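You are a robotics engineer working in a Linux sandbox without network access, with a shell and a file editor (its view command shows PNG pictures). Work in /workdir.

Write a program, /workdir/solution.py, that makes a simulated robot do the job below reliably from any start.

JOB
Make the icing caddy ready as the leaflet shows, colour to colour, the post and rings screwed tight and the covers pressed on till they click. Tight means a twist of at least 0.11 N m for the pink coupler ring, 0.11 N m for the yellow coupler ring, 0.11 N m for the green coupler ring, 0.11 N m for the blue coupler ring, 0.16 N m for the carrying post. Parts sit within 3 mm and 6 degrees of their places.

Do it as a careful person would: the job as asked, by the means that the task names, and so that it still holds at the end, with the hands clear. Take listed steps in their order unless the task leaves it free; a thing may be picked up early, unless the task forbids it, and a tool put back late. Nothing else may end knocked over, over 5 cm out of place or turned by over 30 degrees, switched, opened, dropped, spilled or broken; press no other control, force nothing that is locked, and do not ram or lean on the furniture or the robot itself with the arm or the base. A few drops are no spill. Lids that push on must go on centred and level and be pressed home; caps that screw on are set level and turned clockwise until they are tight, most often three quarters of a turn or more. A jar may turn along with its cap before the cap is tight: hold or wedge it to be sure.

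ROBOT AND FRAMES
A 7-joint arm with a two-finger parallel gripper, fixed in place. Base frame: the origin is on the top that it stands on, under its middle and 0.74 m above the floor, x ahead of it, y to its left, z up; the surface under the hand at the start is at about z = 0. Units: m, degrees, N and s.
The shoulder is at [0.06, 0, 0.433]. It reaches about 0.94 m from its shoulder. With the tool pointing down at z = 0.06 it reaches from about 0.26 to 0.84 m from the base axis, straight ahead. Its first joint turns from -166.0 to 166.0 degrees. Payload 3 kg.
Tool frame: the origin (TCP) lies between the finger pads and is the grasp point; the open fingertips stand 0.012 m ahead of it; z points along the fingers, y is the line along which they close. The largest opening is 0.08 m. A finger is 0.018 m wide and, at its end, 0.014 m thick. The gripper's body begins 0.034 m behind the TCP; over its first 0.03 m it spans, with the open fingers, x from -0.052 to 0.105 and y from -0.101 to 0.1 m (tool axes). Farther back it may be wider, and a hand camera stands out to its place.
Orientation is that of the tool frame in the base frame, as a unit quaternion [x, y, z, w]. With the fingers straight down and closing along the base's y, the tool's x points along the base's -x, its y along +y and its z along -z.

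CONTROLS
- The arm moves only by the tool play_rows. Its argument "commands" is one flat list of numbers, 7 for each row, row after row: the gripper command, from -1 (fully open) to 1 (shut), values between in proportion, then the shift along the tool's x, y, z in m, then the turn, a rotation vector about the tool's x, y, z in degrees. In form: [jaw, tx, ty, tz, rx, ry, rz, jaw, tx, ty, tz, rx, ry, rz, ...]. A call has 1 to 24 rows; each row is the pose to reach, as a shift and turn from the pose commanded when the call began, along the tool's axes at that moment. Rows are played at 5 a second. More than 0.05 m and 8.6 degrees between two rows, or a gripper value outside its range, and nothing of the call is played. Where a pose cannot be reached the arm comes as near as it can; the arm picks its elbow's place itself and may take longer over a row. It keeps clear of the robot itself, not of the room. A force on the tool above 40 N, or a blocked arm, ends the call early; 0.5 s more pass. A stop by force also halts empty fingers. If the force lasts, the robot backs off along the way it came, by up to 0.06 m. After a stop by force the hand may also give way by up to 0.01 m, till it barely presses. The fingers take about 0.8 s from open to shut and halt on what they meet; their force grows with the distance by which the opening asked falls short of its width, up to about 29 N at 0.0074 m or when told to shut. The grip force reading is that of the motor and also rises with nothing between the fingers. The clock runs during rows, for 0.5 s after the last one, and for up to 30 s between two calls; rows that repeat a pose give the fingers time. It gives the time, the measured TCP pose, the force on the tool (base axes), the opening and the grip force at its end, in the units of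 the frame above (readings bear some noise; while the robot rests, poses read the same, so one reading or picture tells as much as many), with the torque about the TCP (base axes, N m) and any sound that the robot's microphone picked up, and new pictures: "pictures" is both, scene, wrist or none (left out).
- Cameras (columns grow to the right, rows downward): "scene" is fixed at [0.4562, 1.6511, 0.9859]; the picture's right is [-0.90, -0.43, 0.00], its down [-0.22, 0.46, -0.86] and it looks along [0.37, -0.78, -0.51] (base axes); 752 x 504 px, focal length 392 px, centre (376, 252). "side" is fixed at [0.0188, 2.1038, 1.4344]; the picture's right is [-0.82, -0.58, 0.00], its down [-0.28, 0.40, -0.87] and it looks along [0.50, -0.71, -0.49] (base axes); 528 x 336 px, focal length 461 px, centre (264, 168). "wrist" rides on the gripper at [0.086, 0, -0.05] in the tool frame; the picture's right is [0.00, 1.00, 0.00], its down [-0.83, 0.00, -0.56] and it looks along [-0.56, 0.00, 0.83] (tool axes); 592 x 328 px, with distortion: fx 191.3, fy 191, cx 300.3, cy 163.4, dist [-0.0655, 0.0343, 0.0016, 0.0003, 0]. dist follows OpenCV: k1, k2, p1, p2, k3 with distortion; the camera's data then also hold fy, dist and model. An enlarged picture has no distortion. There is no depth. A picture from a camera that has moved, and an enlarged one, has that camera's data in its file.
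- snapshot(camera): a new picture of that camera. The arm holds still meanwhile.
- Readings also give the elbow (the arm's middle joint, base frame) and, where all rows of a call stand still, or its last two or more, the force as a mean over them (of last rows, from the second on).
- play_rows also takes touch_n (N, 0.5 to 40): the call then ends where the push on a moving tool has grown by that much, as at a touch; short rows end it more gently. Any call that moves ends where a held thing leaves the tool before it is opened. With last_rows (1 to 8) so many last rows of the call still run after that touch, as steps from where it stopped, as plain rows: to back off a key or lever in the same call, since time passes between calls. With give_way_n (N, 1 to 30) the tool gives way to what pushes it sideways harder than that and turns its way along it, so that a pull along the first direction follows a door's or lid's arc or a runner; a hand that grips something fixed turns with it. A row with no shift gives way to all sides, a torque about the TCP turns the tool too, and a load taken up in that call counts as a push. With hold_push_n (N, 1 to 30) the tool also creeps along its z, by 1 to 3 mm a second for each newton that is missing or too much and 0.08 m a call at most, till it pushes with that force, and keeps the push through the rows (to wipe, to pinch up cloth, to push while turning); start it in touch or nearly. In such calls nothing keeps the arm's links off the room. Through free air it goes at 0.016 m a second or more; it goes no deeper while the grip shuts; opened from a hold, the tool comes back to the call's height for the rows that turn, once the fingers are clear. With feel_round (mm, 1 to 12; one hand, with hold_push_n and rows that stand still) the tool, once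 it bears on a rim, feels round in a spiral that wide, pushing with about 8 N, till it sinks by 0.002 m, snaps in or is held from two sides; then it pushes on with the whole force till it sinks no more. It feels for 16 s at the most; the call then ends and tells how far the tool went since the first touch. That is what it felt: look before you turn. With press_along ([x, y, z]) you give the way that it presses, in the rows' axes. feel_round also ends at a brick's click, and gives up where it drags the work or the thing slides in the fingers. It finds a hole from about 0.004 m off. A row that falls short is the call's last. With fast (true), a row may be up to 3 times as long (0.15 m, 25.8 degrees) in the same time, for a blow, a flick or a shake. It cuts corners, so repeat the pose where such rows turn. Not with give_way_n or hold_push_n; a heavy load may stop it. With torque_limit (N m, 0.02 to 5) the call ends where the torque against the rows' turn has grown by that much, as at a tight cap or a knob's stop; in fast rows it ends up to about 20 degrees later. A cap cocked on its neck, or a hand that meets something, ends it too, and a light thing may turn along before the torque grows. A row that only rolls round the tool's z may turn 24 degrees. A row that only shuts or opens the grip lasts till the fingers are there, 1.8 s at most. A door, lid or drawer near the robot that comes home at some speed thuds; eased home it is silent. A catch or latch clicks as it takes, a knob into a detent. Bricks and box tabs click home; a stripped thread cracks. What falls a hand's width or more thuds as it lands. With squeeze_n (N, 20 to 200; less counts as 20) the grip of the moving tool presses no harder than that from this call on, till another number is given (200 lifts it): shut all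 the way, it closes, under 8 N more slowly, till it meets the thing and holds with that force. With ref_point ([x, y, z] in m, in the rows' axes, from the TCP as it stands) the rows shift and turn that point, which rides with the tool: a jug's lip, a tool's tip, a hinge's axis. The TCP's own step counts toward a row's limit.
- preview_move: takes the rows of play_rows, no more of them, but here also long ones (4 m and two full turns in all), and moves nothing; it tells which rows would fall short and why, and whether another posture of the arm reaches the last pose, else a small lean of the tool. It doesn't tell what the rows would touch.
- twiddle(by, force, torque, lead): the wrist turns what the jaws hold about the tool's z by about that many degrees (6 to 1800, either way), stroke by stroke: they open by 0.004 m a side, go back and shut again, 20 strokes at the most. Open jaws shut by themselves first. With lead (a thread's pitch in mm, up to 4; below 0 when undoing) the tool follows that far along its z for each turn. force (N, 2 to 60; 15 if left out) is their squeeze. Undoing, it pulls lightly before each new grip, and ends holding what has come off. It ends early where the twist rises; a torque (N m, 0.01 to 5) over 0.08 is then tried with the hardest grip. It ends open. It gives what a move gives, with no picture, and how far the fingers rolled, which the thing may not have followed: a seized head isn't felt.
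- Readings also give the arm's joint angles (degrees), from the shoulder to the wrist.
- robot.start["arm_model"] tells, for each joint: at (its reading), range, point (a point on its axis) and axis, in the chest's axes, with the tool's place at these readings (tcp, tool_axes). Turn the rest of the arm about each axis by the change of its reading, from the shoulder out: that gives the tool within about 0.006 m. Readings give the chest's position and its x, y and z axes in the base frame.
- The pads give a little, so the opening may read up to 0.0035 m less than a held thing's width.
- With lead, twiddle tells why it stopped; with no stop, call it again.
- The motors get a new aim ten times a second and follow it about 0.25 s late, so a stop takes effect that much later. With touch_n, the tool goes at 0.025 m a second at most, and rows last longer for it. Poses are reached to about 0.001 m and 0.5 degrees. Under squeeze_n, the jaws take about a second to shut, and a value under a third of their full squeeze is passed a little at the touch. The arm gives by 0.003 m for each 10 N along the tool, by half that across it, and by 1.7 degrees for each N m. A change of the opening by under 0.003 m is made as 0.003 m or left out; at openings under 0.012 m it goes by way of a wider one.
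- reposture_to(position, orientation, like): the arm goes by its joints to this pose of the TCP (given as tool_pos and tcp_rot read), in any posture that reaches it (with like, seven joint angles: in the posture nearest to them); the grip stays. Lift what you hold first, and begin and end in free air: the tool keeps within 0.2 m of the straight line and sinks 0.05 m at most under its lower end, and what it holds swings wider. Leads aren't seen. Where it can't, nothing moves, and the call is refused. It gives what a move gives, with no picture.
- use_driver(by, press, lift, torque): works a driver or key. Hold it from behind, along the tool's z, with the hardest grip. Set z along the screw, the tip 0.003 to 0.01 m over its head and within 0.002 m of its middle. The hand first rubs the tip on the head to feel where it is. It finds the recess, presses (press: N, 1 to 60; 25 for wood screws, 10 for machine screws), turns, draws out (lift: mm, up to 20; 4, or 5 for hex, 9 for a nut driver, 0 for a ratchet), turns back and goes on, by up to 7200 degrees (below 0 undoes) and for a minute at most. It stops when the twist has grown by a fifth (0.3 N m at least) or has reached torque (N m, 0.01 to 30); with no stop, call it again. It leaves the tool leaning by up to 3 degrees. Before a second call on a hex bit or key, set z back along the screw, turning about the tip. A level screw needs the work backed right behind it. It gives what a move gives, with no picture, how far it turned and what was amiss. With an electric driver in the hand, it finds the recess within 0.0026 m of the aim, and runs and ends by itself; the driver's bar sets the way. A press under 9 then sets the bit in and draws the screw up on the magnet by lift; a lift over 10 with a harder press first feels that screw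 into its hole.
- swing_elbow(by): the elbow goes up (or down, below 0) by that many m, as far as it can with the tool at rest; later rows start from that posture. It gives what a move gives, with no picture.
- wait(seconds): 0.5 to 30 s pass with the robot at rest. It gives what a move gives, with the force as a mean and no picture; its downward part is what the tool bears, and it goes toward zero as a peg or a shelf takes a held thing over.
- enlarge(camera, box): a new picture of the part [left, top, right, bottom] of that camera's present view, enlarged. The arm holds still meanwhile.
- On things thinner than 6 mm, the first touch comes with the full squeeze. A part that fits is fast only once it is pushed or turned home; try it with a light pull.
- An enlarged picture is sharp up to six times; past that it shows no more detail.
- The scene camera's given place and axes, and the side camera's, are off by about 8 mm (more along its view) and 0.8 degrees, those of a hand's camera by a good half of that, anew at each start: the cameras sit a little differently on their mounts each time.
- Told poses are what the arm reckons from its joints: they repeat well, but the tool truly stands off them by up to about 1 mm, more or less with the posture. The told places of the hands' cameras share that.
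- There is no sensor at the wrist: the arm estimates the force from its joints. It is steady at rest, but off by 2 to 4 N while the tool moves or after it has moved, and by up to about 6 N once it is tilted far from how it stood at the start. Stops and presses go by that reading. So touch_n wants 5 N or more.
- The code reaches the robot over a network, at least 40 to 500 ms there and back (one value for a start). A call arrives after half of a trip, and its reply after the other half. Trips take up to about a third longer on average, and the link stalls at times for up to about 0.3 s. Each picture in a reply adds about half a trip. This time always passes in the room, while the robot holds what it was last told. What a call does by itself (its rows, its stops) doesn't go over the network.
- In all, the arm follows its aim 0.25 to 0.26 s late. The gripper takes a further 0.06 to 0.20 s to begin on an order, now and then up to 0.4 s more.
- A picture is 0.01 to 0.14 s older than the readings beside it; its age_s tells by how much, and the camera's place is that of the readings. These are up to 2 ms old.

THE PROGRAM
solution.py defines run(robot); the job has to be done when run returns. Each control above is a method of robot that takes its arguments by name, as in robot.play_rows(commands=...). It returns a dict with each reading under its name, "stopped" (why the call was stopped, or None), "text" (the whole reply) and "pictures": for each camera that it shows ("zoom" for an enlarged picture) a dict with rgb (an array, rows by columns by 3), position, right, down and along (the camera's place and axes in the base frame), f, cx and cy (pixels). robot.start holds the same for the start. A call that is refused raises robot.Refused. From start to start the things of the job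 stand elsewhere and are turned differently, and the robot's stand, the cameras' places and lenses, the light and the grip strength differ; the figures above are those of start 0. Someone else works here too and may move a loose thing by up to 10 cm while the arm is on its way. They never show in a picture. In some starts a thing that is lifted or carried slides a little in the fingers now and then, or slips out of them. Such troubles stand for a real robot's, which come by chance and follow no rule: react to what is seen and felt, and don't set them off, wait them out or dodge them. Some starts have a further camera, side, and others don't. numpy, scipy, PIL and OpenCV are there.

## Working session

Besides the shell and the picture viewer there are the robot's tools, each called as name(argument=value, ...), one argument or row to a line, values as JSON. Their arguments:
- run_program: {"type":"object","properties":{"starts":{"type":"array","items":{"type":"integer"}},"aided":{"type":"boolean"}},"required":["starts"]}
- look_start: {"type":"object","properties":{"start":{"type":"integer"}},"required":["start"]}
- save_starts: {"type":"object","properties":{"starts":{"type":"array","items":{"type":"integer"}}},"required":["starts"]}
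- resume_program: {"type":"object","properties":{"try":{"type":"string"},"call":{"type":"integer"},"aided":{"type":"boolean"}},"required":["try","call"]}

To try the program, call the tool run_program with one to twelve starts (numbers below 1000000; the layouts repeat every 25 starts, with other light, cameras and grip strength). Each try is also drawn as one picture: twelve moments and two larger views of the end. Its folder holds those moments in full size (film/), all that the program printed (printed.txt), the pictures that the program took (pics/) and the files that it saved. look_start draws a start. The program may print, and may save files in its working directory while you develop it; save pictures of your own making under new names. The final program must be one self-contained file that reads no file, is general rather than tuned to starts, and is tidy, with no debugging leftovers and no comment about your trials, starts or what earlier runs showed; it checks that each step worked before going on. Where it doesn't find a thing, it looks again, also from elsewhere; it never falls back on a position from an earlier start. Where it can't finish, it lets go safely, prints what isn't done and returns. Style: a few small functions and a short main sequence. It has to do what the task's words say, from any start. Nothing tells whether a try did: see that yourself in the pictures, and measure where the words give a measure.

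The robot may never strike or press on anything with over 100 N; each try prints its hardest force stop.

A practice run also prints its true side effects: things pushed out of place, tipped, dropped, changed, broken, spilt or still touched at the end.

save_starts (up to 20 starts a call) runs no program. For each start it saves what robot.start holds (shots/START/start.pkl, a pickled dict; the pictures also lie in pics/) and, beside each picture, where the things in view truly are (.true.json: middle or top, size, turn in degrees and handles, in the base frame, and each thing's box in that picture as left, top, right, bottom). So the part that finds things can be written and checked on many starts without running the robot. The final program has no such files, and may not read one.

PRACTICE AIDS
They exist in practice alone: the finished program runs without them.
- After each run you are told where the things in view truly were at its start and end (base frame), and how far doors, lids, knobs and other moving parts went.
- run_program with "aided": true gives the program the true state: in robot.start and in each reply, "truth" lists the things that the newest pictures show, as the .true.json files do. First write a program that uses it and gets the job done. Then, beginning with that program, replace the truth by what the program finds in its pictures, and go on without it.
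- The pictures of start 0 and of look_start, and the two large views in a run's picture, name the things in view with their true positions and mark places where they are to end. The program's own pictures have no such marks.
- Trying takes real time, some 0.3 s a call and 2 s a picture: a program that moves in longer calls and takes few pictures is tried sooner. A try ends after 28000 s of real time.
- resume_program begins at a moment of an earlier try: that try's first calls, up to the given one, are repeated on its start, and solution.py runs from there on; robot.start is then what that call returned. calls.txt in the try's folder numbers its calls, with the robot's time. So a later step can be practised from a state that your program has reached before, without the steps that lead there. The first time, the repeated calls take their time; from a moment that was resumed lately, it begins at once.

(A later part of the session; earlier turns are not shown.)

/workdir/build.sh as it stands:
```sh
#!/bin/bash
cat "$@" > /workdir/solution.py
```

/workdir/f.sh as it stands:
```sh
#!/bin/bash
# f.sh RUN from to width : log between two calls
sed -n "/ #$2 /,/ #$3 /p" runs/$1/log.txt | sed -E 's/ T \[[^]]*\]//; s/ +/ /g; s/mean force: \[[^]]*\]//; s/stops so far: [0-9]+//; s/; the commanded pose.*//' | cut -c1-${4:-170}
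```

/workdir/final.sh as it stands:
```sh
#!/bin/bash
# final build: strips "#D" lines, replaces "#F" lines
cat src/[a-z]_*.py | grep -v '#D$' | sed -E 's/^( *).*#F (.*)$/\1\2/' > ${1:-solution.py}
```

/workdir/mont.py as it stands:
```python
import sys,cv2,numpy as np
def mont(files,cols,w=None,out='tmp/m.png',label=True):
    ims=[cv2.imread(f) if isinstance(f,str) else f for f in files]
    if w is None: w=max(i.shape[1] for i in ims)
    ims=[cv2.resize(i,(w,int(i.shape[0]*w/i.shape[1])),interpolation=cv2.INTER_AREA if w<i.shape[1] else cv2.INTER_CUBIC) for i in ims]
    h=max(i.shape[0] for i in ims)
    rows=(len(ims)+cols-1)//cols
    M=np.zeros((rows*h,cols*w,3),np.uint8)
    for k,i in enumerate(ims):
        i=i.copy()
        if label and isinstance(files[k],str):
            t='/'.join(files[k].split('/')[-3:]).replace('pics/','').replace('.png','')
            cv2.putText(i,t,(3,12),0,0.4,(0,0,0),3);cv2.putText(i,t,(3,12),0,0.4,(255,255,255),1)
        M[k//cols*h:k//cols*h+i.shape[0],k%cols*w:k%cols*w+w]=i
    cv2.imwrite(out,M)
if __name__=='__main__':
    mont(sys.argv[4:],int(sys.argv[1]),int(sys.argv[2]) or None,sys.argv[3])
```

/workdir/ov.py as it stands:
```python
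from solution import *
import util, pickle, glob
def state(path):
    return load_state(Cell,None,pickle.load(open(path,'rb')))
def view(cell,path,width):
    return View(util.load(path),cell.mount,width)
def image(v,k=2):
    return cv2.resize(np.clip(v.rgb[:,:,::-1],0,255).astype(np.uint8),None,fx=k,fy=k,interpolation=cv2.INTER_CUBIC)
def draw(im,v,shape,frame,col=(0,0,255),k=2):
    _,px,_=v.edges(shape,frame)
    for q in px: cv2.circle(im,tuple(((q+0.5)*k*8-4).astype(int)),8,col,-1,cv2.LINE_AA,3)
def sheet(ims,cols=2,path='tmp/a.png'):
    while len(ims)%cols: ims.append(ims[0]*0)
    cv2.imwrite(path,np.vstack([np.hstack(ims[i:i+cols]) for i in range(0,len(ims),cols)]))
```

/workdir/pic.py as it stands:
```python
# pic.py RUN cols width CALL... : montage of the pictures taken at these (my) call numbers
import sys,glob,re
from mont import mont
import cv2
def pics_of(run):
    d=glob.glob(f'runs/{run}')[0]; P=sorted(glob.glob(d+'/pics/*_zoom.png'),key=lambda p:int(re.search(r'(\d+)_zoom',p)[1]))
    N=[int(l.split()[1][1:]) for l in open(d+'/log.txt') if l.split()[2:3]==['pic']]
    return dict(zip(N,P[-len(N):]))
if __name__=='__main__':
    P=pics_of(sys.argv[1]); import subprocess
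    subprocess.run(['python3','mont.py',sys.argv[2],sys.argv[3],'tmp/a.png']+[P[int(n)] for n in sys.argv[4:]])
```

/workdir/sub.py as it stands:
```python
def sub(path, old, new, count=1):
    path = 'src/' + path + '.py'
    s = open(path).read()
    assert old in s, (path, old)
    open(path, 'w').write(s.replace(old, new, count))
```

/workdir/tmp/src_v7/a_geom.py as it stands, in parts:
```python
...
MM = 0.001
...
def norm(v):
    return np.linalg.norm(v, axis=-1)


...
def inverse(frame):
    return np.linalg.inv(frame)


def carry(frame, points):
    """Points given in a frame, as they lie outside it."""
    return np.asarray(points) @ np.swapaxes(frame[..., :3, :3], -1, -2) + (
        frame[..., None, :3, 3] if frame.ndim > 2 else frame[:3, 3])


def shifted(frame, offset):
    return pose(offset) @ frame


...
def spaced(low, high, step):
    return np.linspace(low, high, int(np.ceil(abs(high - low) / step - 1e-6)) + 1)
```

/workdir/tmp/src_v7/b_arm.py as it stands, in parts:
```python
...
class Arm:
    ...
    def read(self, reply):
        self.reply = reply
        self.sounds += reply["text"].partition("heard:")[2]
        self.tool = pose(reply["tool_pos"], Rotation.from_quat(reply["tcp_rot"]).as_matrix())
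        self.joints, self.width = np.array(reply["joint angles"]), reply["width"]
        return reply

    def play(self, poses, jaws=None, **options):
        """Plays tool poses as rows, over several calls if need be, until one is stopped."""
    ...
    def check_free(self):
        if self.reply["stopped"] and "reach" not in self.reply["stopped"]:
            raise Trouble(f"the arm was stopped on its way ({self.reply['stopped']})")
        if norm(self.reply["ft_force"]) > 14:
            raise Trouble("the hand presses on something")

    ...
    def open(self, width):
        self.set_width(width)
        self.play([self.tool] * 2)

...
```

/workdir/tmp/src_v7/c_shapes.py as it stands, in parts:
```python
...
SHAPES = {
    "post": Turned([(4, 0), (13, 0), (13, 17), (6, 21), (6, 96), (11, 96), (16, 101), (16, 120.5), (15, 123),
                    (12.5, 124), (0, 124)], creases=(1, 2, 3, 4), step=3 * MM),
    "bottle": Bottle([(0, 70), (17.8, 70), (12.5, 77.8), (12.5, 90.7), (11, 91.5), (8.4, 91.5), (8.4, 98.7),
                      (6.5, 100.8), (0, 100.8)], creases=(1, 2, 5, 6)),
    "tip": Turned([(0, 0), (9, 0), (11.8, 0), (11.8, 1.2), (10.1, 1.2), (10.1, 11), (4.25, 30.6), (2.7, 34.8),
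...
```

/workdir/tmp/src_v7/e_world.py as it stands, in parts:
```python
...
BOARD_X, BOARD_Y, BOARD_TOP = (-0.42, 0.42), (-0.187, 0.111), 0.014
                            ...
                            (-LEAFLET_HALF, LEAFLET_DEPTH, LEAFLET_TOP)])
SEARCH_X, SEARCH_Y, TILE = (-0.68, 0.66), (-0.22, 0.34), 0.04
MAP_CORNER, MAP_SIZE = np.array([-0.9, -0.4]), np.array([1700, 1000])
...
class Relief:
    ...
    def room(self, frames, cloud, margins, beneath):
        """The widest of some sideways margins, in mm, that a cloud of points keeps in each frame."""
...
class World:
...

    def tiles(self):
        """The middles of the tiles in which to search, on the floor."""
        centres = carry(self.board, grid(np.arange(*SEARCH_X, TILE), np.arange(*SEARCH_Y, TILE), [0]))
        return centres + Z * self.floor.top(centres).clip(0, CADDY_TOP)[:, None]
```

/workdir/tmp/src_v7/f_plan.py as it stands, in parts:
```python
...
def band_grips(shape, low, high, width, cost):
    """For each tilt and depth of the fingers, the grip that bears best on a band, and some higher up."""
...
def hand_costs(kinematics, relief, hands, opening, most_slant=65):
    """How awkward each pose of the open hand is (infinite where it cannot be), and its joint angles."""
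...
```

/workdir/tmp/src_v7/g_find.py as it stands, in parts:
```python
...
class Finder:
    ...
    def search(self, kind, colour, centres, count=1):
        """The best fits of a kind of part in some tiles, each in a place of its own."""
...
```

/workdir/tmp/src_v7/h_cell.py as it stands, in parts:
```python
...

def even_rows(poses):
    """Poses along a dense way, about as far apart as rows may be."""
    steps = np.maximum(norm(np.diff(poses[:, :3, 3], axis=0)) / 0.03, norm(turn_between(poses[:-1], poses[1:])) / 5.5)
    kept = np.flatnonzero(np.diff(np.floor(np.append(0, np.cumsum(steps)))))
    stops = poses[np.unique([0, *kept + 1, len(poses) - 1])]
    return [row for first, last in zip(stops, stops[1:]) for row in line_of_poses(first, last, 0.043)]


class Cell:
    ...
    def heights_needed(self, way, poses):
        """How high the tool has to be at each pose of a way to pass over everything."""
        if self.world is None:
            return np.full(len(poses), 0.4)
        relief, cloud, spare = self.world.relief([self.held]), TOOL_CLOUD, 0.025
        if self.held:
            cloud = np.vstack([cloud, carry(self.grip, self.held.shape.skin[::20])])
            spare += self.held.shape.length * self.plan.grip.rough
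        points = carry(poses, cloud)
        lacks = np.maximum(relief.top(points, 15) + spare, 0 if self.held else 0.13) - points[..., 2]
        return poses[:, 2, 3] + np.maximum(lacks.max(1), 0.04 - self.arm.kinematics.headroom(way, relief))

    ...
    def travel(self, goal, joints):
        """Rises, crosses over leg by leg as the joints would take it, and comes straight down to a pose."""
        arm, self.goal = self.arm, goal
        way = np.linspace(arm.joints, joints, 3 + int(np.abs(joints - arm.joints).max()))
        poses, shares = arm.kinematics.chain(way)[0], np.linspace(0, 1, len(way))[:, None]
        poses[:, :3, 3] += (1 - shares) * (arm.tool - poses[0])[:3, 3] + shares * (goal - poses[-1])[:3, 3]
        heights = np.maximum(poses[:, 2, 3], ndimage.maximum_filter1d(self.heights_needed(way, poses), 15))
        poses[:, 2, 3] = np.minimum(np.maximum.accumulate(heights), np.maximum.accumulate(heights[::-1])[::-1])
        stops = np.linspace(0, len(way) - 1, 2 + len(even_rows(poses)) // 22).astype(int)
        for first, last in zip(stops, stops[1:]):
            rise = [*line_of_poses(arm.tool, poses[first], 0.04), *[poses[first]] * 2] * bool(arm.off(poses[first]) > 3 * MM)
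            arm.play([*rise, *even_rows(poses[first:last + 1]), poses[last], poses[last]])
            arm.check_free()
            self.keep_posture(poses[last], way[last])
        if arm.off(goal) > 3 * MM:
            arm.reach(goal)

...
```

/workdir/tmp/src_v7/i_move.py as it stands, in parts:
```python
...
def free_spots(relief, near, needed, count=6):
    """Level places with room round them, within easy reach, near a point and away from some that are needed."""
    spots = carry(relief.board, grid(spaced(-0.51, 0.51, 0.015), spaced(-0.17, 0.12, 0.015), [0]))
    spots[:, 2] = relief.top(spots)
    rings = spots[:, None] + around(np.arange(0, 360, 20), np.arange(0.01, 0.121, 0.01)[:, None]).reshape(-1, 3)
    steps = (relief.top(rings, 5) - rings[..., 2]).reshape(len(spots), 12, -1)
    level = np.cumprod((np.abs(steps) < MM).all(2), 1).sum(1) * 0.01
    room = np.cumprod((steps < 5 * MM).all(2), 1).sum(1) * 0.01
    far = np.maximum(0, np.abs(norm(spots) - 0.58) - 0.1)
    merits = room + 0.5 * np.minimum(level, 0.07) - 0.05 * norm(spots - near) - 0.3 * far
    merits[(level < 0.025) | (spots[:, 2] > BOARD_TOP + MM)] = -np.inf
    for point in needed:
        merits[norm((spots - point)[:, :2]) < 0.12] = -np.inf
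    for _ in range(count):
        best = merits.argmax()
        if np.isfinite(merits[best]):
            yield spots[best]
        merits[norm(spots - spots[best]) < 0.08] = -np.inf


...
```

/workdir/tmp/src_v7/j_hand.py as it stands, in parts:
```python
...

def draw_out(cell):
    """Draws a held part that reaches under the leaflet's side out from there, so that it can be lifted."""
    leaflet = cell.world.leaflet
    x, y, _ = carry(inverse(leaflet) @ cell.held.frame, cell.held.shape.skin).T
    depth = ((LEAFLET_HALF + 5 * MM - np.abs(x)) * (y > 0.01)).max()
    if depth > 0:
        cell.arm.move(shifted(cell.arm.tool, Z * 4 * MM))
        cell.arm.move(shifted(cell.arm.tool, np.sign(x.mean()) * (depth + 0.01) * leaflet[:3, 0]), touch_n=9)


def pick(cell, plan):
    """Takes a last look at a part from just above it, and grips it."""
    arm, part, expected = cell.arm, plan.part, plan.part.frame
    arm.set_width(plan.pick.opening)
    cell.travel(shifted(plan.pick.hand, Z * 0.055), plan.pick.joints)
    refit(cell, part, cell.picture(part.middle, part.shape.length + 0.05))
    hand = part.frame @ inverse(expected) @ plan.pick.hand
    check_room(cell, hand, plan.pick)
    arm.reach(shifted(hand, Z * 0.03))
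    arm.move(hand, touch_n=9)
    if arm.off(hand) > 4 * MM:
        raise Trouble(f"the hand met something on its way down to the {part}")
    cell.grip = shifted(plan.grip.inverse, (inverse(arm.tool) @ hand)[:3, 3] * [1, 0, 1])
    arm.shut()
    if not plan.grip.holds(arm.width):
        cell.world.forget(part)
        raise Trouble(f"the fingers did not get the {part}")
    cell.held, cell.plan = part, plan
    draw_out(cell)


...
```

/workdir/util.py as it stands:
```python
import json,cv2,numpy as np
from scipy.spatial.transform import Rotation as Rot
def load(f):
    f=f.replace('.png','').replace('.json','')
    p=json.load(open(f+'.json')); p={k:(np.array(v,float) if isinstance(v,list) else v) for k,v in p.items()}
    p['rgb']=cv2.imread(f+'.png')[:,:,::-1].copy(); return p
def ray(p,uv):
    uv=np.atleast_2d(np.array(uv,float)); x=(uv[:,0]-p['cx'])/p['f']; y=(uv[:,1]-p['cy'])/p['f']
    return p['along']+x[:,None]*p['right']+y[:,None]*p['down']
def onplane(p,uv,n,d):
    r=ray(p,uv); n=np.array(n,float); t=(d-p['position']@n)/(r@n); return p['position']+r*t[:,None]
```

```bash
cd /workdir; grep -h "left the tool" runs/02[4-9]_start*/log.txt | grep -v TROUBLE | wc -l; for d in runs/02[4-9]_start*; do python3 - $d <<'E'
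import sys,re
L=open(sys.argv[1]+'/log.txt').read().split('\n'); plan=''; n=0; k=0; t0=0
for l in L:
    if ' PLAN ' in l: plan=' '.join(l.split()[2:5])
    if re.search(r'play 2r j1.00',l): n+=1; t0=float(re.search(r' t(\d+\.\d)',l)[1]); p0=re.search(r'-> t\S+ (\[.*?\])',l)[1]; k=0
    k+= '#' in l
    if 'left the tool' in l and 'TROUBLE' not in l:
        print(sys.argv[1][5:],plan,'pick',n,l.split()[1],'call+%d'%(k-1),'dt %.1f'%(float(re.search(r' t(\d+\.\d)',l)[1])-t0),re.search(r'row \d+',l)[0],'of',l.split()[3],re.sub(r'\.\d? *',' ',p0),'->',re.sub(r'\.\d? *',' ',re.search(r'-> t\S+ (\[.*?\])',l)[1]))
E
done
```

```text
13
024_start1 yellow bottle yellow pick 9 #166 call+1 dt 2.7 row 11 of 24r [846 -30 103 ] -> [808 42 128 ]
024_start1 tip None 7.55 pick 12 #208 call+1 dt 3.8 row 15 of 24r [146 565 16 ] -> [459 484 119 ]
024_start1 tip green 1.39 pick 15 #251 call+1 dt 4.7 row 21 of 24r [503 519 28 ] -> [520 434 87 ]
024_start1 tip None 3.32 pick 18 #298 call+1 dt 2.4 row 9 of 15r [396 501 28 ] -> [447 497 53 ]
026_start8 pink cover pink pick 23 #401 call+1 dt 4.5 row 19 of 19r [622 327 30 ] -> [606 280 168 ]
027_start2 yellow cover yellow pick 26 #464 call+1 dt 2.1 row 7 of 18r [234 439 29 ] -> [313 405 75 ]
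028_start18 post middle 3.36 pick 4 #87 call+1 dt 2.0 row 8 of 21r [-126 474 33 ] -> [-127 501 70 ]
028_start18 yellow ring yellow pick 28 #483 call+1 dt 2.9 row 12 of 22r [-100 552 29 ] -> [ 52 582 192 ]
029_start19 yellow bottle yellow pick 5 #127 call+1 dt 5.4 row 23 of 23r [466 486 104 ] -> [391 441 160 ]
029_start19 yellow bottle yellow pick 6 #143 call+1 dt 1.7 row 4 of 18r [398 546 46 ] -> [396 543 86 ]
029_start19 pink cover pink pick 27 #509 call+1 dt 2.2 row 5 of 16r [264 702 30 ] -> [284 688 100 ]
029_start20 tip green 1.54 pick 14 #250 call+1 dt 2.4 row 7 of 23r [ 530 -210 29 ] -> [ 559 -138 93 ]
029_start21 yellow ring yellow pick 12 #225 call+1 dt 5.6 row 24 of 24r [497 451 29 ] -> [535 346 163 ]
```

```bash
cd /workdir && ./f.sh 029_start19 506 536 175 | grep -v STATE | sed -E 's/ F \[[^]]*\]//; s/ q \[.*//' | head -44
```

```text
 1917 #506 play 3r j0.00 [-16.1 0.1 18.8] [ 0.1 -0.3 -0.1] -> t1406.7 [264.4 703.3 60.4] w40.1
 1919 #507 play 3r j0.00 [-20.3 0.4 22.6] [ 0.2 0.2 -0.1] {'touch_n': 9} -> t1409.2 [264.8 702.3 30.5] w40.1
 1921 #508 play 2r j1.00 [0. 0. 0.] [0. 0. 0.] -> t1410.7 [264.8 702.3 30.4] w26.9
 1923 #509 play 16r j1.00 [139.8 227.9 21.5] [-27.1 -33.6 -26.4] -> t1412.9 [284.8 688.1 100.7] w0.0
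 1923 TROUBLE the arm was stopped on its way (stopped in row 5: the held thing left the tool
 1925 #510 play 7r j0.70 [ 33.2 3.8 -37.2] [-0. 0. -0.] -> t1415.4 [284.6 688.1 150.5] w12.0
 1929 #511 play 16r j0.70 [113.6 142.1 -35.6] [-29.9 -9.9 68.3] -> t1419.8 [363.4 564.1 263.9] w12.0
 1932 #512 play 15r j0.70 [128.2 50.4 -67.5] [-36.4 3.5 60.3] -> t1423.8 [335.5 455.6 368.3] w12.0
 1932 #513 pic
 1933 checked caddy 0.88 77.8 [-0.8 0.05 -0. ] [0. 0. 0.06]
 1937 #514 play 19r j0.70 [-66.6 140.1 -14.1] [-33.8 0.4 83.2] -> t1429.9 [284.5 601.4 356. ] w12.0
 1938 #515 pic
 1940 #516 play 7r j0.70 [ 28.7 130.5 11.8] [-0. -0.4 -0.2] -> t1433.2 [355.7 715.5 355.8] w12.0
 1941 #517 pic
 1943 #518 play 6r j0.70 [-74.1 -70.6 -29.6] [-0.2 0.1 0.2] -> t1436.3 [362.1 609.6 356. ] w12.0
 1944 #519 pic
 1945 found pink cover 0.0549 -56.9 [0.4 0.63 0.01] 90 0
 1945 found pink cover 0.185 -57.8 [0.33 0.7 0.01] 90 0
 1950 #520 play 19r j0.70 [ 220.4 -111.4 88.4] [ 21.8 -8.6 -91.2] -> t1443.1 [115.8 700. 355.4] w12.0
 1953 #521 play 18r j0.70 [156.3 172.7 25.7] [ 23.6 4.4 -83.5] -> t1447.8 [-118.6 695.9 358.6] w12.0
 1954 #522 pic
 1956 #523 play 7r j0.70 [ 96.1 -92.3 35.7] [1.4 1.4 0.2] -> t1451.0 [ 19.2 689.3 357.9] w12.0
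 1957 #524 pic
 1959 #525 play 6r j0.70 [75.9 60.8 17.7] [-6.4 5.2 -2.1] -> t1454.1 [ 31.3 591.2 356.1] w12.0
 1960 #526 pic
 1962 #527 play 7r j0.70 [101.9 -99.7 41.4] [ 0.1 -0. 0.1] -> t1457.4 [179.8 583.4 356.1] w12.0
 1963 #528 pic
 1965 #529 play 7r j0.70 [101.2 100. 41.5] [ 0.1 -0. 0.1] -> t1460.6 [185.4 435.4 355.5] w12.0
 1966 #530 pic
 1968 #531 play 7r j0.70 [ 102.3 -100.6 42.1] [-0.2 -0.2 -0.1] -> t1464.0 [335.4 427.4 354.4] w12.0
 1969 #532 pic
 1971 #533 play 7r j0.70 [102.2 99.7 39.2] [ 0.2 0.5 -0.1] -> t1467.3 [340.8 279.2 356.4] w12.0
 1972 #534 pic
 1974 #535 play 7r j0.70 [ 102.1 -100.4 42.8] [-0.2 -0.3 0.1] -> t1470.6 [491. 272. 355.4] w12.0
 1975 #536 pic
```

```bash
cd /workdir && grep "found pink cover" runs/029_start19/log.txt | head -5; python3 pic.py 029_start19 3 500 505 515 517 ; grep -n "green cover\|TROUBLE" runs/026_start8/log.txt | cut -c1-110 | head -14
```

```text
   153 found pink cover 0.798 43.4 [0.26 0.71 0.03] 90 0
  1945 found pink cover 0.0549 -56.9 [0.4  0.63 0.01] 90 0
  1945 found pink cover 0.185 -57.8 [0.33 0.7  0.01] 90 0
  1982 found pink cover 0.0428 -57.5 [0.43 0.61 0.01] 90 0
  1982 found pink cover 0.0217 -62 [0.67 0.08 0.01] 90 0
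54:   177 found green cover 0.785 41.6 [0.56 0.41 0.03] 90 0
461:  1313 TROUBLE things lie otherwise than was planned for
477:  1339 TROUBLE things lie otherwise than was planned for
611:  1717 TROUBLE the arm was stopped on its way (stopped in row 19: the held thing left the tool; the comman
623:  1731 found green cover 0.52 18.8 [0.49 0.26 0.06] 90 0
648:  1770 options green cover green 0.006 [np.float64(9.1), np.float64(23.4)]
649:  1770 PLAN green cover None 4.09 -135 0.028 0.04 [0.49 0.26 0.06] 90
652:  1779 refit green cover 0.562 17.7 [-16.41 -11.54   0.  ] [ -0.     0.   -85.85]
795:  2067 TROUBLE no cover was found that the hand can take
804:  2081 found green cover 0.706 25.4 [0.48 0.27 0.06] 90 0
805:  2081 found green cover 0.273 -8.74 [0.47 0.29 0.06] 2.47 0
807:  2082 options green cover green 0.006 [np.float64(8.5), np.float64(22.8)]
808:  2082 PLAN green cover None 3.47 -128 0.028 0.04 [0.48 0.27 0.06] 90
811:  2090 refit green cover 0.598 21.6 [ -8.56 -21.59   0.  ] [ -0.     0.   -81.99]
```

View /workdir/tmp/a.png

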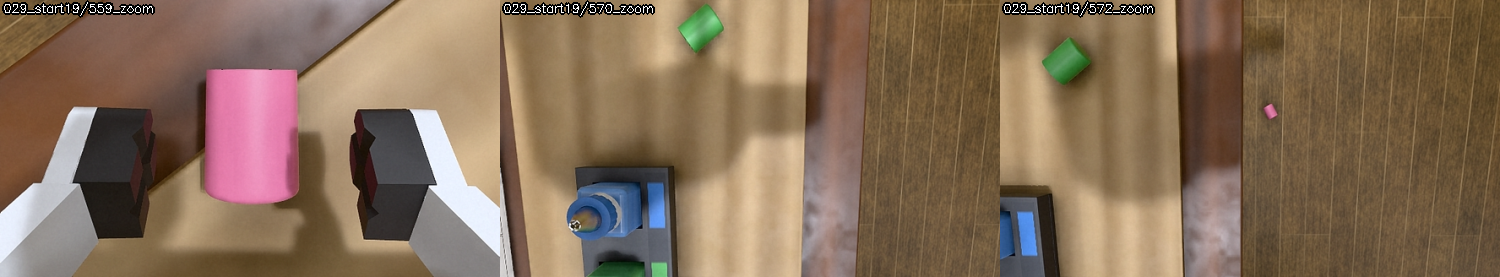

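```bash
cd /workdir && cat > tmp/x.py <<'E'
import sys,re; sys.path.insert(0,'.')
from ov import *
num=lambda s:np.array([float(v) for v in re.findall(r'-?\d+\.?\d*',s)])
for d in sorted(glob.glob('runs/02[4-9]_start*')+glob.glob('runs/03*_start*')):
    L=open(d+'/log.txt').read().split('\n'); B=None
    for i,l in enumerate(L):
        if ' PLAN ' in l: name=re.search(r'PLAN (\w+ )?(post|tip|ring|cover|bottle)',l)[0][5:]
        if re.search(r'play 2r j1.00',l): p0=num(re.search(r'-> t\S+ (\[.*?\])',l)[1])/1e3
        if 'left the tool' in l and 'TROUBLE' not in l:
            if B is None: B=inverse(pickle.load(open(sorted(glob.glob(d+'/state*'))[0],'rb'))['caddy'])
            p1=num(re.search(r'-> t\S+ (\[.*?\])',l)[1])/1e3
            f=[m for m in L[i:i+90] if f' found {name} ' in m and num(m)[2]>10]
            e=num(f[0]) if f else None
            print(d[5:],name,'pick',carry(B,p0)[:2],'stop',carry(B,p1)[:2],'z %.2f'%p1[2],'rest',(carry(B,e[3:6])[:2],e[6]) if f else None)
E
python3 tmp/x.py | sed 's/array//g; s/np.float64//'
```

```text
024_start1 yellow bottle pick [-0.4  -0.03] stop [-0.33 -0.05] z 0.13 rest (([-0.34, -0.06]), (0.0103))
024_start1 tip pick [0.51 0.04] stop [ 0.23 -0.12] z 0.12 rest (([ 0.29, -0.09]), (107.0))
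024_start1 tip pick [ 0.23 -0.17] stop [ 0.15 -0.13] z 0.09 rest (([ 0.17, -0.14]), (0.000181))
024_start1 tip pick [ 0.29 -0.09] stop [ 0.25 -0.12] z 0.05 rest (([ 0.24, -0.08]), (107.0))
026_start8 pink cover pick [ 0.01 -0.17] stop [-0.02 -0.13] z 0.17 rest (([ 0.15, -0.22]), (90.0))
027_start2 yellow cover pick [0.36 0.08] stop [0.28 0.04] z 0.08 rest (([0.33, 0.07]), (90.0))
028_start18 post pick [0.34 0.08] stop [0.34 0.05] z 0.07 rest (([0.39, 0.07]), (82.9))
028_start18 yellow ring pick [ 0.31 -0.  ] stop [ 0.16 -0.03] z 0.19 rest (([ 0.19, -0.03]), (0.00144))
029_start19 yellow bottle pick [-0.07 -0.18] stop [-0.05 -0.09] z 0.16 rest (([-0.  , -0.14]), (85.9))
029_start19 yellow bottle pick [ 0.02 -0.17] stop [ 0.02 -0.17] z 0.09 rest (([ 0.  , -0.15]), (90.0))
029_start19 pink cover pick [ 0.22 -0.18] stop [ 0.2  -0.19] z 0.10 rest None
029_start20 tip pick [-0.35  0.02] stop [-0.27 -0.01] z 0.09 rest (([-0.31, -0.01]), (0.000236))
029_start21 yellow ring pick [ 0.13 -0.12] stop [ 0.03 -0.08] z 0.16 rest (([ 0.04, -0.08]), (0.000819))
```

```bash
cd /workdir && grep -n "def shifted" -A4 src/a_geom.py; grep -n "def spaced" -A4 src/a_geom.py; cat > tmp/ed.py <<'E'
import sys; sys.path.insert(0,'.')
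from sub import sub
sub('e_world','''SEARCH_X, SEARCH_Y, TILE''','''SAFE_Y = -0.09  # nearer than this to the table's front edge, a round part could easily roll off
SEARCH_X, SEARCH_Y, TILE''')
sub('e_world','''    def tiles(self):''','''    def off_the_edge(self, poses):
        """A dense way, bent so that it keeps away from the table's front edge between its ends."""
        y, ramp = carry(inverse(self.board), poses[:, :3, 3])[:, 1], 3 * MM * np.arange(len(poses))
        least = np.minimum(y[0] + ramp, y[-1] + ramp[::-1]).clip(None, SAFE_Y)
        return shifted(poses, np.outer(np.maximum(0, least - y), self.board[:3, 1]))

    def tiles(self):''')
sub('h_cell','''def even_rows(poses):
    """Poses along a dense way, about as far apart as rows may be."""
    steps = np.maximum(norm(np.diff(poses[:, :3, 3], axis=0)) / 0.03,''','''def even_rows(poses, pace):
    """Poses along a dense way, about a pace apart and turned no more than rows may be."""
    steps = np.maximum(norm(np.diff(poses[:, :3, 3], axis=0)) / pace,''')
sub('h_cell','''        heights = np.maximum(poses[:, 2, 3], ndimage''','''        if self.held:
            poses = self.world.off_the_edge(poses)
        pace = 0.013 if self.held and self.held.kind == "cover" else 0.03
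        heights = np.maximum(poses[:, 2, 3], ndimage''')
sub('h_cell','len(even_rows(poses))','len(even_rows(poses, pace))')
sub('h_cell','even_rows(poses[first:last + 1])','even_rows(poses[first:last + 1], pace)')
sub('j_hand','''def pick(cell, plan):''','''def draw_in(cell):
    """Brings a part taken near the table's front edge inward just above the board, as far as there is room."""
    arm, world, part = cell.arm, cell.world, cell.held
    lift = max(0, BOARD_TOP - carry(part.frame, part.shape.skin)[:, 2].min()) + 0.01
    inward = np.arange(0, SAFE_Y - carry(inverse(world.board), part.middle)[1], 0.01)
    if len(inward) > 2:
        hands, relief = shifted(arm.tool, Z * lift + np.outer(inward, world.board[:3, 1])), world.relief([part])
        free = np.isfinite(hand_costs(arm.kinematics, relief, hands, arm.width + 4 * MM)[0])
        free &= relief.room(hands @ cell.grip, part.shape.skin[::7], (9,), 4 * MM) > 0
        if len(way := hands[np.logical_and.accumulate(free)]) > 2:
            arm.play([way[0], way[0], *way])
            arm.check_free()


def pick(cell, plan):''')
sub('j_hand','''    draw_out(cell)
''','''    draw_out(cell)
    if part.kind not in ("post", "bottle"):
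        draw_in(cell)
''')
sub('i_move','spaced(-0.17, 0.12, 0.015)','spaced(-0.12, 0.12, 0.015)')
E
python3 tmp/ed.py; ./build.sh src/[a-z]_*.py dev.py; for r in 16 19 20 21; do ./sl.sh 029_start$r | grep -v "PLAN\|found\|twist\|no cover"; done
```

```text
79:def shifted(frame, offset):
80-    return pose(offset) @ frame
81-
82-
83-def heading(vector):
119:def spaced(low, high, step):
120-    return np.linspace(low, high, int(np.ceil(abs(high - low) / step - 1e-6)) + 1)
== runs/029_start16
  658 #189 play 17r j1.00 [-3.9 0.8 31.5] [-0.5 -0. 0.3] {'touch_n': 7} -> t504.9 [ 448.9 -179.3 115.1] F [-0.4, -1.3, -2.8] w23.7 q [-19 24 -2 145 33 14 51] | stopped in row 16: the force on the tool 
#202  685 touch [-0.52 0.29 -3.8 ] [0.0, -0.7, -0.1]
#227  738 support pink bottle 0.41 1.02 [-0.56 -0.26 0.02]
#257  799 touch [ 0.71 -0.6 5.82] [-0.8, -1.8, 1.1]
#259  805 felt again [ 0.01 -0.1 -1.38]
#483  1659 touch [ 0.26 -0.36 3.8 ] [-0.9, -1.0, 0.9]
#545  1813 touch [-0.3 -0.65 3.78] [-1.3, 0.9, 1.2]
real time 1893
== runs/029_start19
  529 #127 play 23r j1.00 [-64.7 48.6 -66.1] [-7.5 -7.4 93.8] -> t378.9 [391.6 441.5 160.9] F [-0.3, 1.7, -0.2] w0.0 q [ 49 28 4 125 0 28 -31] | stopped in row 23: the held thing left the tool
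#127  529 TROUBLE the arm was stopped on its way (stopped in row 23: the held thing left the tool; the commanded 
  569 #143 play 18r j1.00 [124.2 22.5 -42.6] [-26.6 -26.7 -52.8] -> t418.7 [396.1 543.4 86.3] F [-0.4, -1.0, -2.0] w0.0 q [ 59 68 2 60 -6 86 -18] stopped in row 4: the held thing left the tool
#143  569 TROUBLE the arm was stopped on its way (stopped in row 4: the held thing left the tool; the commanded p
#165  636 touch [ 0.04 0.16 -3.02] [-2.5, 5.0, 2.2]
#192  708 touch [-0.44 0.32 -4.26] [-0.3, -0.1, -1.9]
#255  882 refit tip 0.0111 -42 [1.39 5.97 0. ] [-0. 0. -0.26]
#255  882 TROUBLE the tip is no longer where it was
#310  1041 TROUBLE things lie otherwise than was planned for
  1923 #509 play 16r j1.00 [139.8 227.9 21.5] [-27.1 -33.6 -26.4] -> t1412.9 [284.8 688.1 100.7] F [2.5, -1.0, -2.5] w0.0 q [ 78 58 0 82 -62 47 -64] stopped in row 5: the held thing left the tool
#509  1923 TROUBLE the arm was stopped on its way (stopped in row 5: the held thing left the tool; the commanded p
  1925 #510 play 7r j0.70 [ 33.2 3.8 -37.2] [-0. 0. -0.] -> t1415.4 [284.6 688.1 150.5] F [3.1, -0.1, -2.6] w12.0 q [ 77 52 2 86 -61 49 -66] | heard: thud, thud
#694  2336 refit pink cover 0.00256 -30.6 [ 2.87 -9.34 3.34] [-114.04 116.7 -3.51]
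#694  2336 TROUBLE the pink cover is no longer where it was
real time 2992
== runs/029_start20
#185  717 touch [-0.38 0.75 -3.24] [-0.6, -0.5, 1.8]
#197  750 touch [ 0.34 -0.2 -3.39] [-1.3, -1.8, 3.6]
  766 #204 play 2r j1.00 [ 0. -0. -0.] [0. 0. 0.] -> t601.7 [ 602.4 -257. 105.7] F [-0.3, -0.6, 0.5] w24.3 q [ -24 40 -1 115 -15 23 -101] | | stopped in row 2: the force on the tool passed its limit at
  894 #250 play 23r j1.00 [ -17.9 402.7 -182.8] [-0.1 0.1 75.2] -> t712.2 [ 559.7 -138. 93.8] F [-1.3, -0.8, -0.1] w0.0 q [ 1 36 -13 129 28 18 -22] | stopped in row 7: the held thing left the tool
#250  894 TROUBLE the arm was stopped on its way (stopped in row 7: the held thing left the tool; the commanded p
#288  995 touch [0.67 0.03 9.06] [-1.1, -0.1, 0.4]
#290  1000 felt again [-0.43 0.03 7.56]
#291  1049 felt [-0.03 1.13 -0.74]
#539  2100 support tip 0 0 [0. 0. 0.]
real time 2210
== runs/029_start21
#178  647 touch [ 0.31 -0.32 9.06] [-0.5, 1.2, -0.2]
#180  651 felt again [-0.89 -0.12 7.46]
#181  701 felt [-0.99 -1.62 -1.04]
  801 #225 play 24r j1.00 [ -17.4 111.3 -134.5] [ -0.1 0.2 109.2] -> t585.4 [535.8 346.8 163.2] F [-1.3, 2.6, 1.7] w0.0 q [ 56 33 -19 118 20 32 -78] heard: thud | stopped in row 24: the held thing left
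#225  801 TROUBLE the arm was stopped on its way (stopped in row 24: the held thing left the tool; the commanded 
#246  852 touch [0.22 0.76 3.53] [0.1, 1.3, 1.0]
#302  1097 refit green ring 0 -45.6 [-1.93 -1.22 0. ] [-0. 0. -0.18]
#302  1097 TROUBLE the green ring is no longer where it was
#495  1815 TROUBLE things lie otherwise than was planned for
real time 2026
```

```bash
cd /workdir && ./f.sh 029_start16 186 190 330; cat > tmp/x.py <<'E'
import sys; sys.path.insert(0,'.')
from ov import *
print([(int(g.tilt),round(g.frame[2,3]*1e3,1),round(g.cost,1)) for g in band_grips(SHAPES['bottle'],.078,.091,.025,0) if g.tilt<=0])
E
python3 tmp/x.py | sed 's/np.float64//g'; cat > tmp/ed.py <<'E'
import sys; sys.path.insert(0,'.')
from sub import sub
sub('f_plan','wider)) > 1.4 * MM','wider)) > (2.4 if shape is SHAPES["bottle"] else 1.4) * MM')
E
python3 tmp/ed.py; ./build.sh src/[a-z]_*.py dev.py;  python3 tmp/x.py | sed 's/np.float64//g'; grep -n "class Bottle" -A12 src/c_shapes.py
```

```text
 651 #186 play 3r j1.00 [-1. 0.2 6.3] [ 0.1 0.2 -0.3] -> t499.6 [ 449.5 -178.2 153.4] F [-0.4, -1.1, -2.4] w23.7 q [-16 17 -6 148 29 19 55] 
 651 #187 pic
 651 grip blue bottle 0.731 30.1 [-0.36 0.67 -0.61] [ 0.57 -0.51 0.08]
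 651 caddy 0.913 34.9 [-0.78 -0.95 0.29]
 653 #188 play 3r j1.00 [-2.7 0.1 9.8] [ 0.4 -0.5 0.4] -> t501.1 [ 448.9 -179.4 143.1] F [-0.7, 0.1, -1.9] w23.7 q [-16 19 -6 147 29 18 55] 
 658 #189 play 17r j1.00 [-3.9 0.8 31.5] [-0.5 -0. 0.3] {'touch_n': 7} -> t504.9 [ 448.9 -179.3 115.1] F [-0.4, -1.3, -2.8] w23.7 q [-19 24 -2 145 33 14 51] , the hardest at 40 N | stopped in row 16: the force on the tool passed its limit at 40 N (the readings are from after the stop)
 658 touch [-0.31 0.32 -1.27] [-0.4, -1.3, -2.8]
 660 #190 play 7r j0.07 [ 6. -0.2 -49.6] [ 0. -0. -0.] -> t507.2 [ 448.9 -179.1 164.8] F [-0.2, -3.4, -1.2] w36.7 q [-14 15 -9 148 26 20 58]  | , the hardest at 40 N
[(-112, (85.1), (2.6)), (-112, (83.9), (3.5)), (-105, (87.7), (2.0)), (-105, (86.9), (2.3)), (-105, (86.2), (2.6)), (-105, (85.4), (3.8)), (-97, (86.6), (1.9)), (-97, (86.2), (2.2)), (-97, (85.8), (2.5)), (-90, (87.0), (1.9)), (-90, (87.0), (2.2)), (-90, (87.0), (2.5)), (-82, (87.4), (1.9)), (-82, (87.8), (2.2)), (-82, (86.7), (2.4)), (-75, (89.3), (2.0)), (-75, (90.1), (2.3)), (-75, (87.8), (2.4)), (-75, (87.1), (4.1)), (-67, (89.6), (2.0)), (-67, (89.3), (2.1)), (-67, (88.9), (2.5)), (-67, (88.6), (4.1)), (-60, (91.5), (2.1)), (-60, (88.5), (2.1)), (-60, (90.0), (2.7)), (-60, (90.0), (4.1)), (-52, (90.3), (1.8)), (-52, (89.2), (2.1)), (-52, (89.5), (2.6)), (-52, (91.3), (3.8)), (-45, (89.1), (1.8)), (-45, (91.2), (2.3)), (-45, (90.4), (2.7)), (-45, (91.0), (3.5)), (-37, (90.9), (1.8)), (-37, (90.3), (2.2)), (-37, (91.1), (2.7)), (-37, (90.5), (3.1)), (-30, (91.1), (1.9)), (-30, (90.7), (2.3)), (-30, (91.8), (2.8)), (-30, (91.4), (3.1)), (-22, (91.3), (2.0)), (-22, (91.0), (2.3)), (-22, (90.8), (2.6)), (-22, (90.6), (3.0)), (-15, (91.4), (2.0)), (-15, (89.8), (2.2)), (-15, (89.7), (2.5)), (-15, (89.6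), (2.8)), (-7, (90.0), (1.9)), (-7, (89.9), (2.2)), (-7, (89.9), (2.5)), (-7, (89.9), (2.8)), (0, (90.0), (1.2))]
[(-112, (86.6), (2.7)), (-112, (85.4), (3.5)), (-105, (87.7), (2.0)), (-105, (86.9), (2.3)), (-105, (86.2), (2.6)), (-105, (85.4), (3.8)), (-97, (86.6), (1.9)), (-97, (86.2), (2.2)), (-97, (85.8), (2.5)), (-90, (87.0), (1.9)), (-90, (87.0), (2.2)), (-90, (87.0), (2.5)), (-82, (88.9), (2.0)), (-82, (89.3), (2.3)), (-82, (88.2), (2.5)), (-75, (89.3), (2.0)), (-75, (90.1), (2.3)), (-75, (87.8), (2.4)), (-67, (91.1), (2.1)), (-67, (90.8), (2.3)), (-67, (88.9), (2.5)), (-60, (93.0), (2.3)), (-60, (90.0), (2.1)), (-60, (91.5), (3.0)), (-52, (91.8), (2.0)), (-52, (90.7), (2.1)), (-52, (91.0), (2.8)), (-45, (90.6), (1.8)), (-45, (91.2), (2.3)), (-45, (91.9), (2.8)), (-45, (92.5), (3.8)), (-37, (92.4), (2.0)), (-37, (91.8), (2.4)), (-37, (92.6), (3.0)), (-37, (92.0), (3.5)), (-30, (91.1), (1.9)), (-30, (92.2), (2.4)), (-30, (93.3), (3.0)), (-30, (91.4), (3.1)), (-22, (92.8), (2.1)), (-22, (92.5), (2.5)), (-22, (92.3), (2.8)), (-22, (92.1), (3.1)), (-15, (91.4), (2.0)), (-15, (91.3), (2.3)), (-15, (91.2), (2.6)), (-15, (91.1), (3.0)), (-7, (90.0), (1.9)), (-7, (89.9), (2.2)), (-7, (89.9), (2.5)), (-7, (89.9), (2.8)), (0, (90.0), (1.2))]
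108:class Bottle(Turned):
109-    """A square body with rounded edges under a turned neck."""
110-
111-    HALF, HEIGHT, ROUNDING = 22 * MM, 70 * MM, 6.5 * MM
112-
113-    def __init__(self, profile, creases):
114-        super().__init__(profile, creases)
115-        self.core = np.array([self.HALF, self.HALF, self.HEIGHT / 2]) - self.ROUNDING
116-        self.centre = Z * self.HEIGHT / 2
117-        for along, first, second in ((X, Y, Z), (Y, Z, X), (Z, X, Y)):
118-            for a, b in grid((-1, 1), (-1, 1)):
119-                ends = [self.centre + self.core * (a * first + b * second + end * along) for end in (-1, 1)]
120-                edge = straight_edge(*ends, a * first, b * second, rounding=self.ROUNDING)
```

```bash
cd /workdir && cat > tmp/ed.py <<'E'
import sys; sys.path.insert(0,'.')
from sub import sub
sub('f_plan','wider)) > (2.4 if shape is SHAPES["bottle"] else 1.4) * MM','wider)) > 1.4 * MM')
sub('f_plan','(78, 91, 25, 0)','(79.5, 92, 25, 0)')
E
python3 tmp/ed.py; ./build.sh src/[a-z]_*.py dev.py;  python3 tmp/x.py | sed 's/np.float64//g' | tail -c 200; cat src/a_geom.py; awk 'length>120 {n++} END {print n" long lines"}' src/*.py; python3 -m pyflakes --version; python3 -m pycodestyle --version; python3 -m black --version
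```

```text
(3.0)), (-15, (91.4), (2.0)), (-15, (89.8), (2.2)), (-15, (89.7), (2.5)), (-15, (89.6), (2.8)), (-7, (90.0), (1.9)), (-7, (89.9), (2.2)), (-7, (89.9), (2.5)), (-7, (89.9), (2.8)), (0, (90.0), (1.2))]
"""Assembles the icing caddy: post, bottles, tips, rings and covers, in the leaflet's order.

Lengths are in metres and angles in degrees. A pose is a 4 x 4 matrix in the base frame. A part's
own frame has its origin in the middle of its foot or mouth and its z along its axis.
"""
import collections
import contextlib
import copy
import functools
import itertools

import cv2
import numpy as np
from scipy import ndimage
from scipy.spatial.transform import Rotation

MM = 0.001
X, Y, Z = np.eye(3)
COLOURS = ("pink", "yellow", "green", "blue")


class Trouble(Exception):
    """A step went otherwise than planned."""


class DeadEnd(Trouble):
    """No way to go on was found."""


class OutOfReach(Trouble):
    """The arm could not get to a pose, though nothing stopped it."""


# ---------------------------------------------------------------- geometry

def norm(v):
    return np.linalg.norm(v, axis=-1)


def unit(v):
    return v / np.maximum(norm(v), 1e-12)[..., None]


def pose(position=(0, 0, 0), axes=np.eye(3)):
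    position, axes = np.asarray(position, float), np.asarray(axes, float)
    result = np.zeros(np.broadcast_shapes(position.shape[:-1], axes.shape[:-2]) + (4, 4))
    result[..., :3, :3], result[..., :3, 3], result[..., 3, 3] = axes, position, 1
    return result


def turn(axis, degrees):
    """The pose, or poses, turned about an axis through the origin."""
    vectors = np.asarray(degrees, float)[..., None] * axis
    matrices = Rotation.from_rotvec(vectors.reshape(-1, 3), degrees=True).as_matrix()
    return pose(axes=matrices.reshape(vectors.shape + (3,)))


def turn_between(first, second):
    """The rotation vector, in base axes and degrees, that takes one pose's axes to another's."""
    change = second[..., :3, :3] @ np.swapaxes(first[..., :3, :3], -1, -2)
    return Rotation.from_matrix(change).as_rotvec(degrees=True)


def apart(first, second):
    """How far apart two poses are; a degree counts as 2 mm."""
    return norm((second - first)[..., :3, 3]) + 2 * MM * norm(turn_between(first, second))


def inverse(frame):
    return np.linalg.inv(frame)


def carry(frame, points):
    """Points given in a frame, as they lie outside it."""
    return np.asarray(points) @ np.swapaxes(frame[..., :3, :3], -1, -2) + (
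        frame[..., None, :3, 3] if frame.ndim > 2 else frame[:3, 3])


def shifted(frame, offset):
    return pose(offset) @ frame


def heading(vector):
    return np.degrees(np.arctan2(vector[..., 1], vector[..., 0]))


def lean(frame):
    """The angle between a frame's z and the vertical."""
    return np.degrees(np.arccos(np.clip(frame[..., 2, 2], -1, 1)))


def wrap(angle, period=360):
    return (angle + period / 2) % period - period / 2


def hand_down(yaw, tilt=0):
    """A hand that points down, its camera looking toward yaw and its fingers tilted that way."""
    return turn(Z, yaw) @ turn(Y, 180 - np.asarray(tilt))


def spun_like(frame, like):
    """A frame turned about its own z to lie as nearly as it can like another."""
    axes = frame[:3, :3].T @ like[:3, :3]
    return frame @ turn(Z, np.degrees(np.arctan2(axes[1, 0] - axes[0, 1], axes[0, 0] + axes[1, 1])))


def line_of_poses(first, last, step, step_degrees=7.5):
    shift, vector = last[:3, 3] - first[:3, 3], turn_between(first, last)
    count = int(max(norm(shift) / step, norm(vector) / step_degrees)) + 1
    shares = np.arange(1, count + 1) / count
    axes = turn(unit(vector), shares * norm(vector))[:, :3, :3] @ first[:3, :3]
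    return pose(first[:3, 3] + shares[:, None] * shift, axes)


def grid(*ranges):
    return np.array(list(itertools.product(*ranges)), float)


def spaced(low, high, step):
    return np.linspace(low, high, int(np.ceil(abs(high - low) / step - 1e-6)) + 1)
21 long lines
python3.13: No module named pyflakes
python3.13: No module named pycodestyle
python3.13: No module named black
```

```bash
cd /workdir && cat > tmp/ed.py <<'E'
import sys; sys.path.insert(0,'.')
from sub import sub
sub('f_plan','wider)) > 1.4 * MM','wider)) > (3 if shape is SHAPES["bottle"] else 1.4) * MM')
sub('f_plan','(79.5, 92, 25, 0)','(78, 92, 25, 0)')
E
python3 tmp/ed.py; ./build.sh src/[a-z]_*.py dev.py;  python3 tmp/x.py | sed 's/np.float64//g' | tail -c 560; ./final.sh tmp/final.py; awk 'length>120 {print FILENAME":"FNR": "$0}' src/*.py | grep -v '#D$' | sed 's/^src.//'; cat > unused.py <<'E'
import ast,collections,re
s=open('tmp/final.py').read(); t=ast.parse(s)
names=collections.Counter(re.findall(r'[A-Za-z_]\w*',re.sub(r'""".*?"""|#[^\n]*','',s,flags=re.S)))
for n in ast.walk(t):
    for d in ([n.name] if isinstance(n,(ast.FunctionDef,ast.ClassDef)) else [n.id] if isinstance(n,ast.Name) and isinstance(n.ctx,ast.Store) else [n.attr] if isinstance(n,ast.Attribute) and isinstance(n.ctx,ast.Store) else [n.arg] if isinstance(n,ast.arg) else [a.name for a in n.names] if isinstance(n,(ast.Import,ast.ImportFrom)) else []):
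        if names[d]<2: print('unused',d)
print('dbg' in s, '#F' in s, len(s.split('\n')))
E
python3 unused.py
```

```text
(92.5), (3.0)), (-45, (92.1), (1.8)), (-45, (92.7), (2.4)), (-45, (93.4), (3.2)), (-45, (92.5), (3.8)), (-37, (92.4), (2.0)), (-37, (91.8), (2.4)), (-37, (92.6), (3.0)), (-37, (93.5), (3.8)), (-30, (92.6), (2.1)), (-30, (93.7), (2.7)), (-30, (93.3), (3.0)), (-30, (92.9), (3.5)), (-22, (92.8), (2.1)), (-22, (92.5), (2.5)), (-22, (92.3), (2.8)), (-22, (92.1), (3.1)), (-15, (92.9), (2.2)), (-15, (92.8), (2.5)), (-15, (91.2), (2.6)), (-15, (91.1), (3.0)), (-7, (91.5), (2.0)), (-7, (91.4), (2.3)), (-7, (91.4), (2.6)), (-7, (91.4), (3.0)), (0, (91.5), (1.4))]
d_view.py:143:         return np.array([cv2.GaussianBlur(cv2.dilate(one, disc(int(tolerance))), (0, 0), tolerance / 2) for one in maps])
f_plan.py:57:         upward = 0 if back else int(low < 0.01 and abs(tilt) < 55) - int(high > shape.length - 3 * MM and abs(tilt) > 125)
f_plan.py:69:         grips = [grip for grip in grips if (not -85 < grip.tilt < -35 if grip.width > 0.03 else 67 < abs(grip.tilt) < 150)]
g_find.py:129:         """Fits a guess in the pictures that show it, aslant if it lies across a step; a wrong colour counts against it."""
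h_cell.py:65:             rise = [*line_of_poses(arm.tool, poses[first], 0.04), *[poses[first]] * 2] * bool(arm.off(poses[first]) > 3 * MM)
h_cell.py:114:         for roll, x, y in ((270, 0, 0), (270, 0, -0.5), (270, 0, 0.35), (180, -0.4, -0.1), (90, 0, -0.4), (0, 0.4, -0.1)):
i_move.py:17: RIGHTS_ITSELF = {"post": (0,), "bottle": (0, 7.5), "tip": (0, 12, 24, 30), "ring": (0, 15, 30, 42), "cover": (0, 7.5, 15)}
i_move.py:31:     return {grip: Hold(cost + grip.cost + 3 * (overhangs and grip.width < 0.03), hand, joints, grip.width + 2 * style.gap)
i_move.py:93:     onward = [hand_costs(cell.arm.kinematics, relief, rests @ grip.frame, grip.width + 2 * GAP)[0] for grip in righting[:8]]
j_hand.py:20:         others = finder.search(part.kind, part.colour, [part.middle * [1, 1, 0] + Z * cell.world.floor.top(part.middle)])
j_hand.py:21:         others = [one for one in others if one.quality > 0.5 and norm(carry(one.frame, part.shape.middle) - part.middle) < 0.025]
j_hand.py:46:     costs, _ = hand_costs(cell.arm.kinematics, cell.world.relief([cell.held]), hand[None], planned.opening, most_slant=80)
k_seat.py:24:         found = fit([view], CADDY, world.caddy, (2 * MM, 2 * MM, MM, 0.05, 0.05, 0.2), FINE, [view.covered_by(world.parts)])
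k_seat.py:95:         if found.quality > 0.45 and norm(aside) < 3.5 * MM and -3 * MM < height < rest + 3 * MM and lean(found.frame) < 5:
k_seat.py:144:     start, joints, stroke = free_turn(cell, pose([*part.frame[:2, 3], home[2, 3] + thread.height]) @ hand_down(0), opening)
k_seat.py:160:             stopped = arm.play(arm.tool @ turn(Z, spaced(0, stroke, 15)[1:]), hold_push_n=4, torque_limit=limit)["stopped"]
unused numpy
unused run
unused on_level
unused __str__
False False 1975
```

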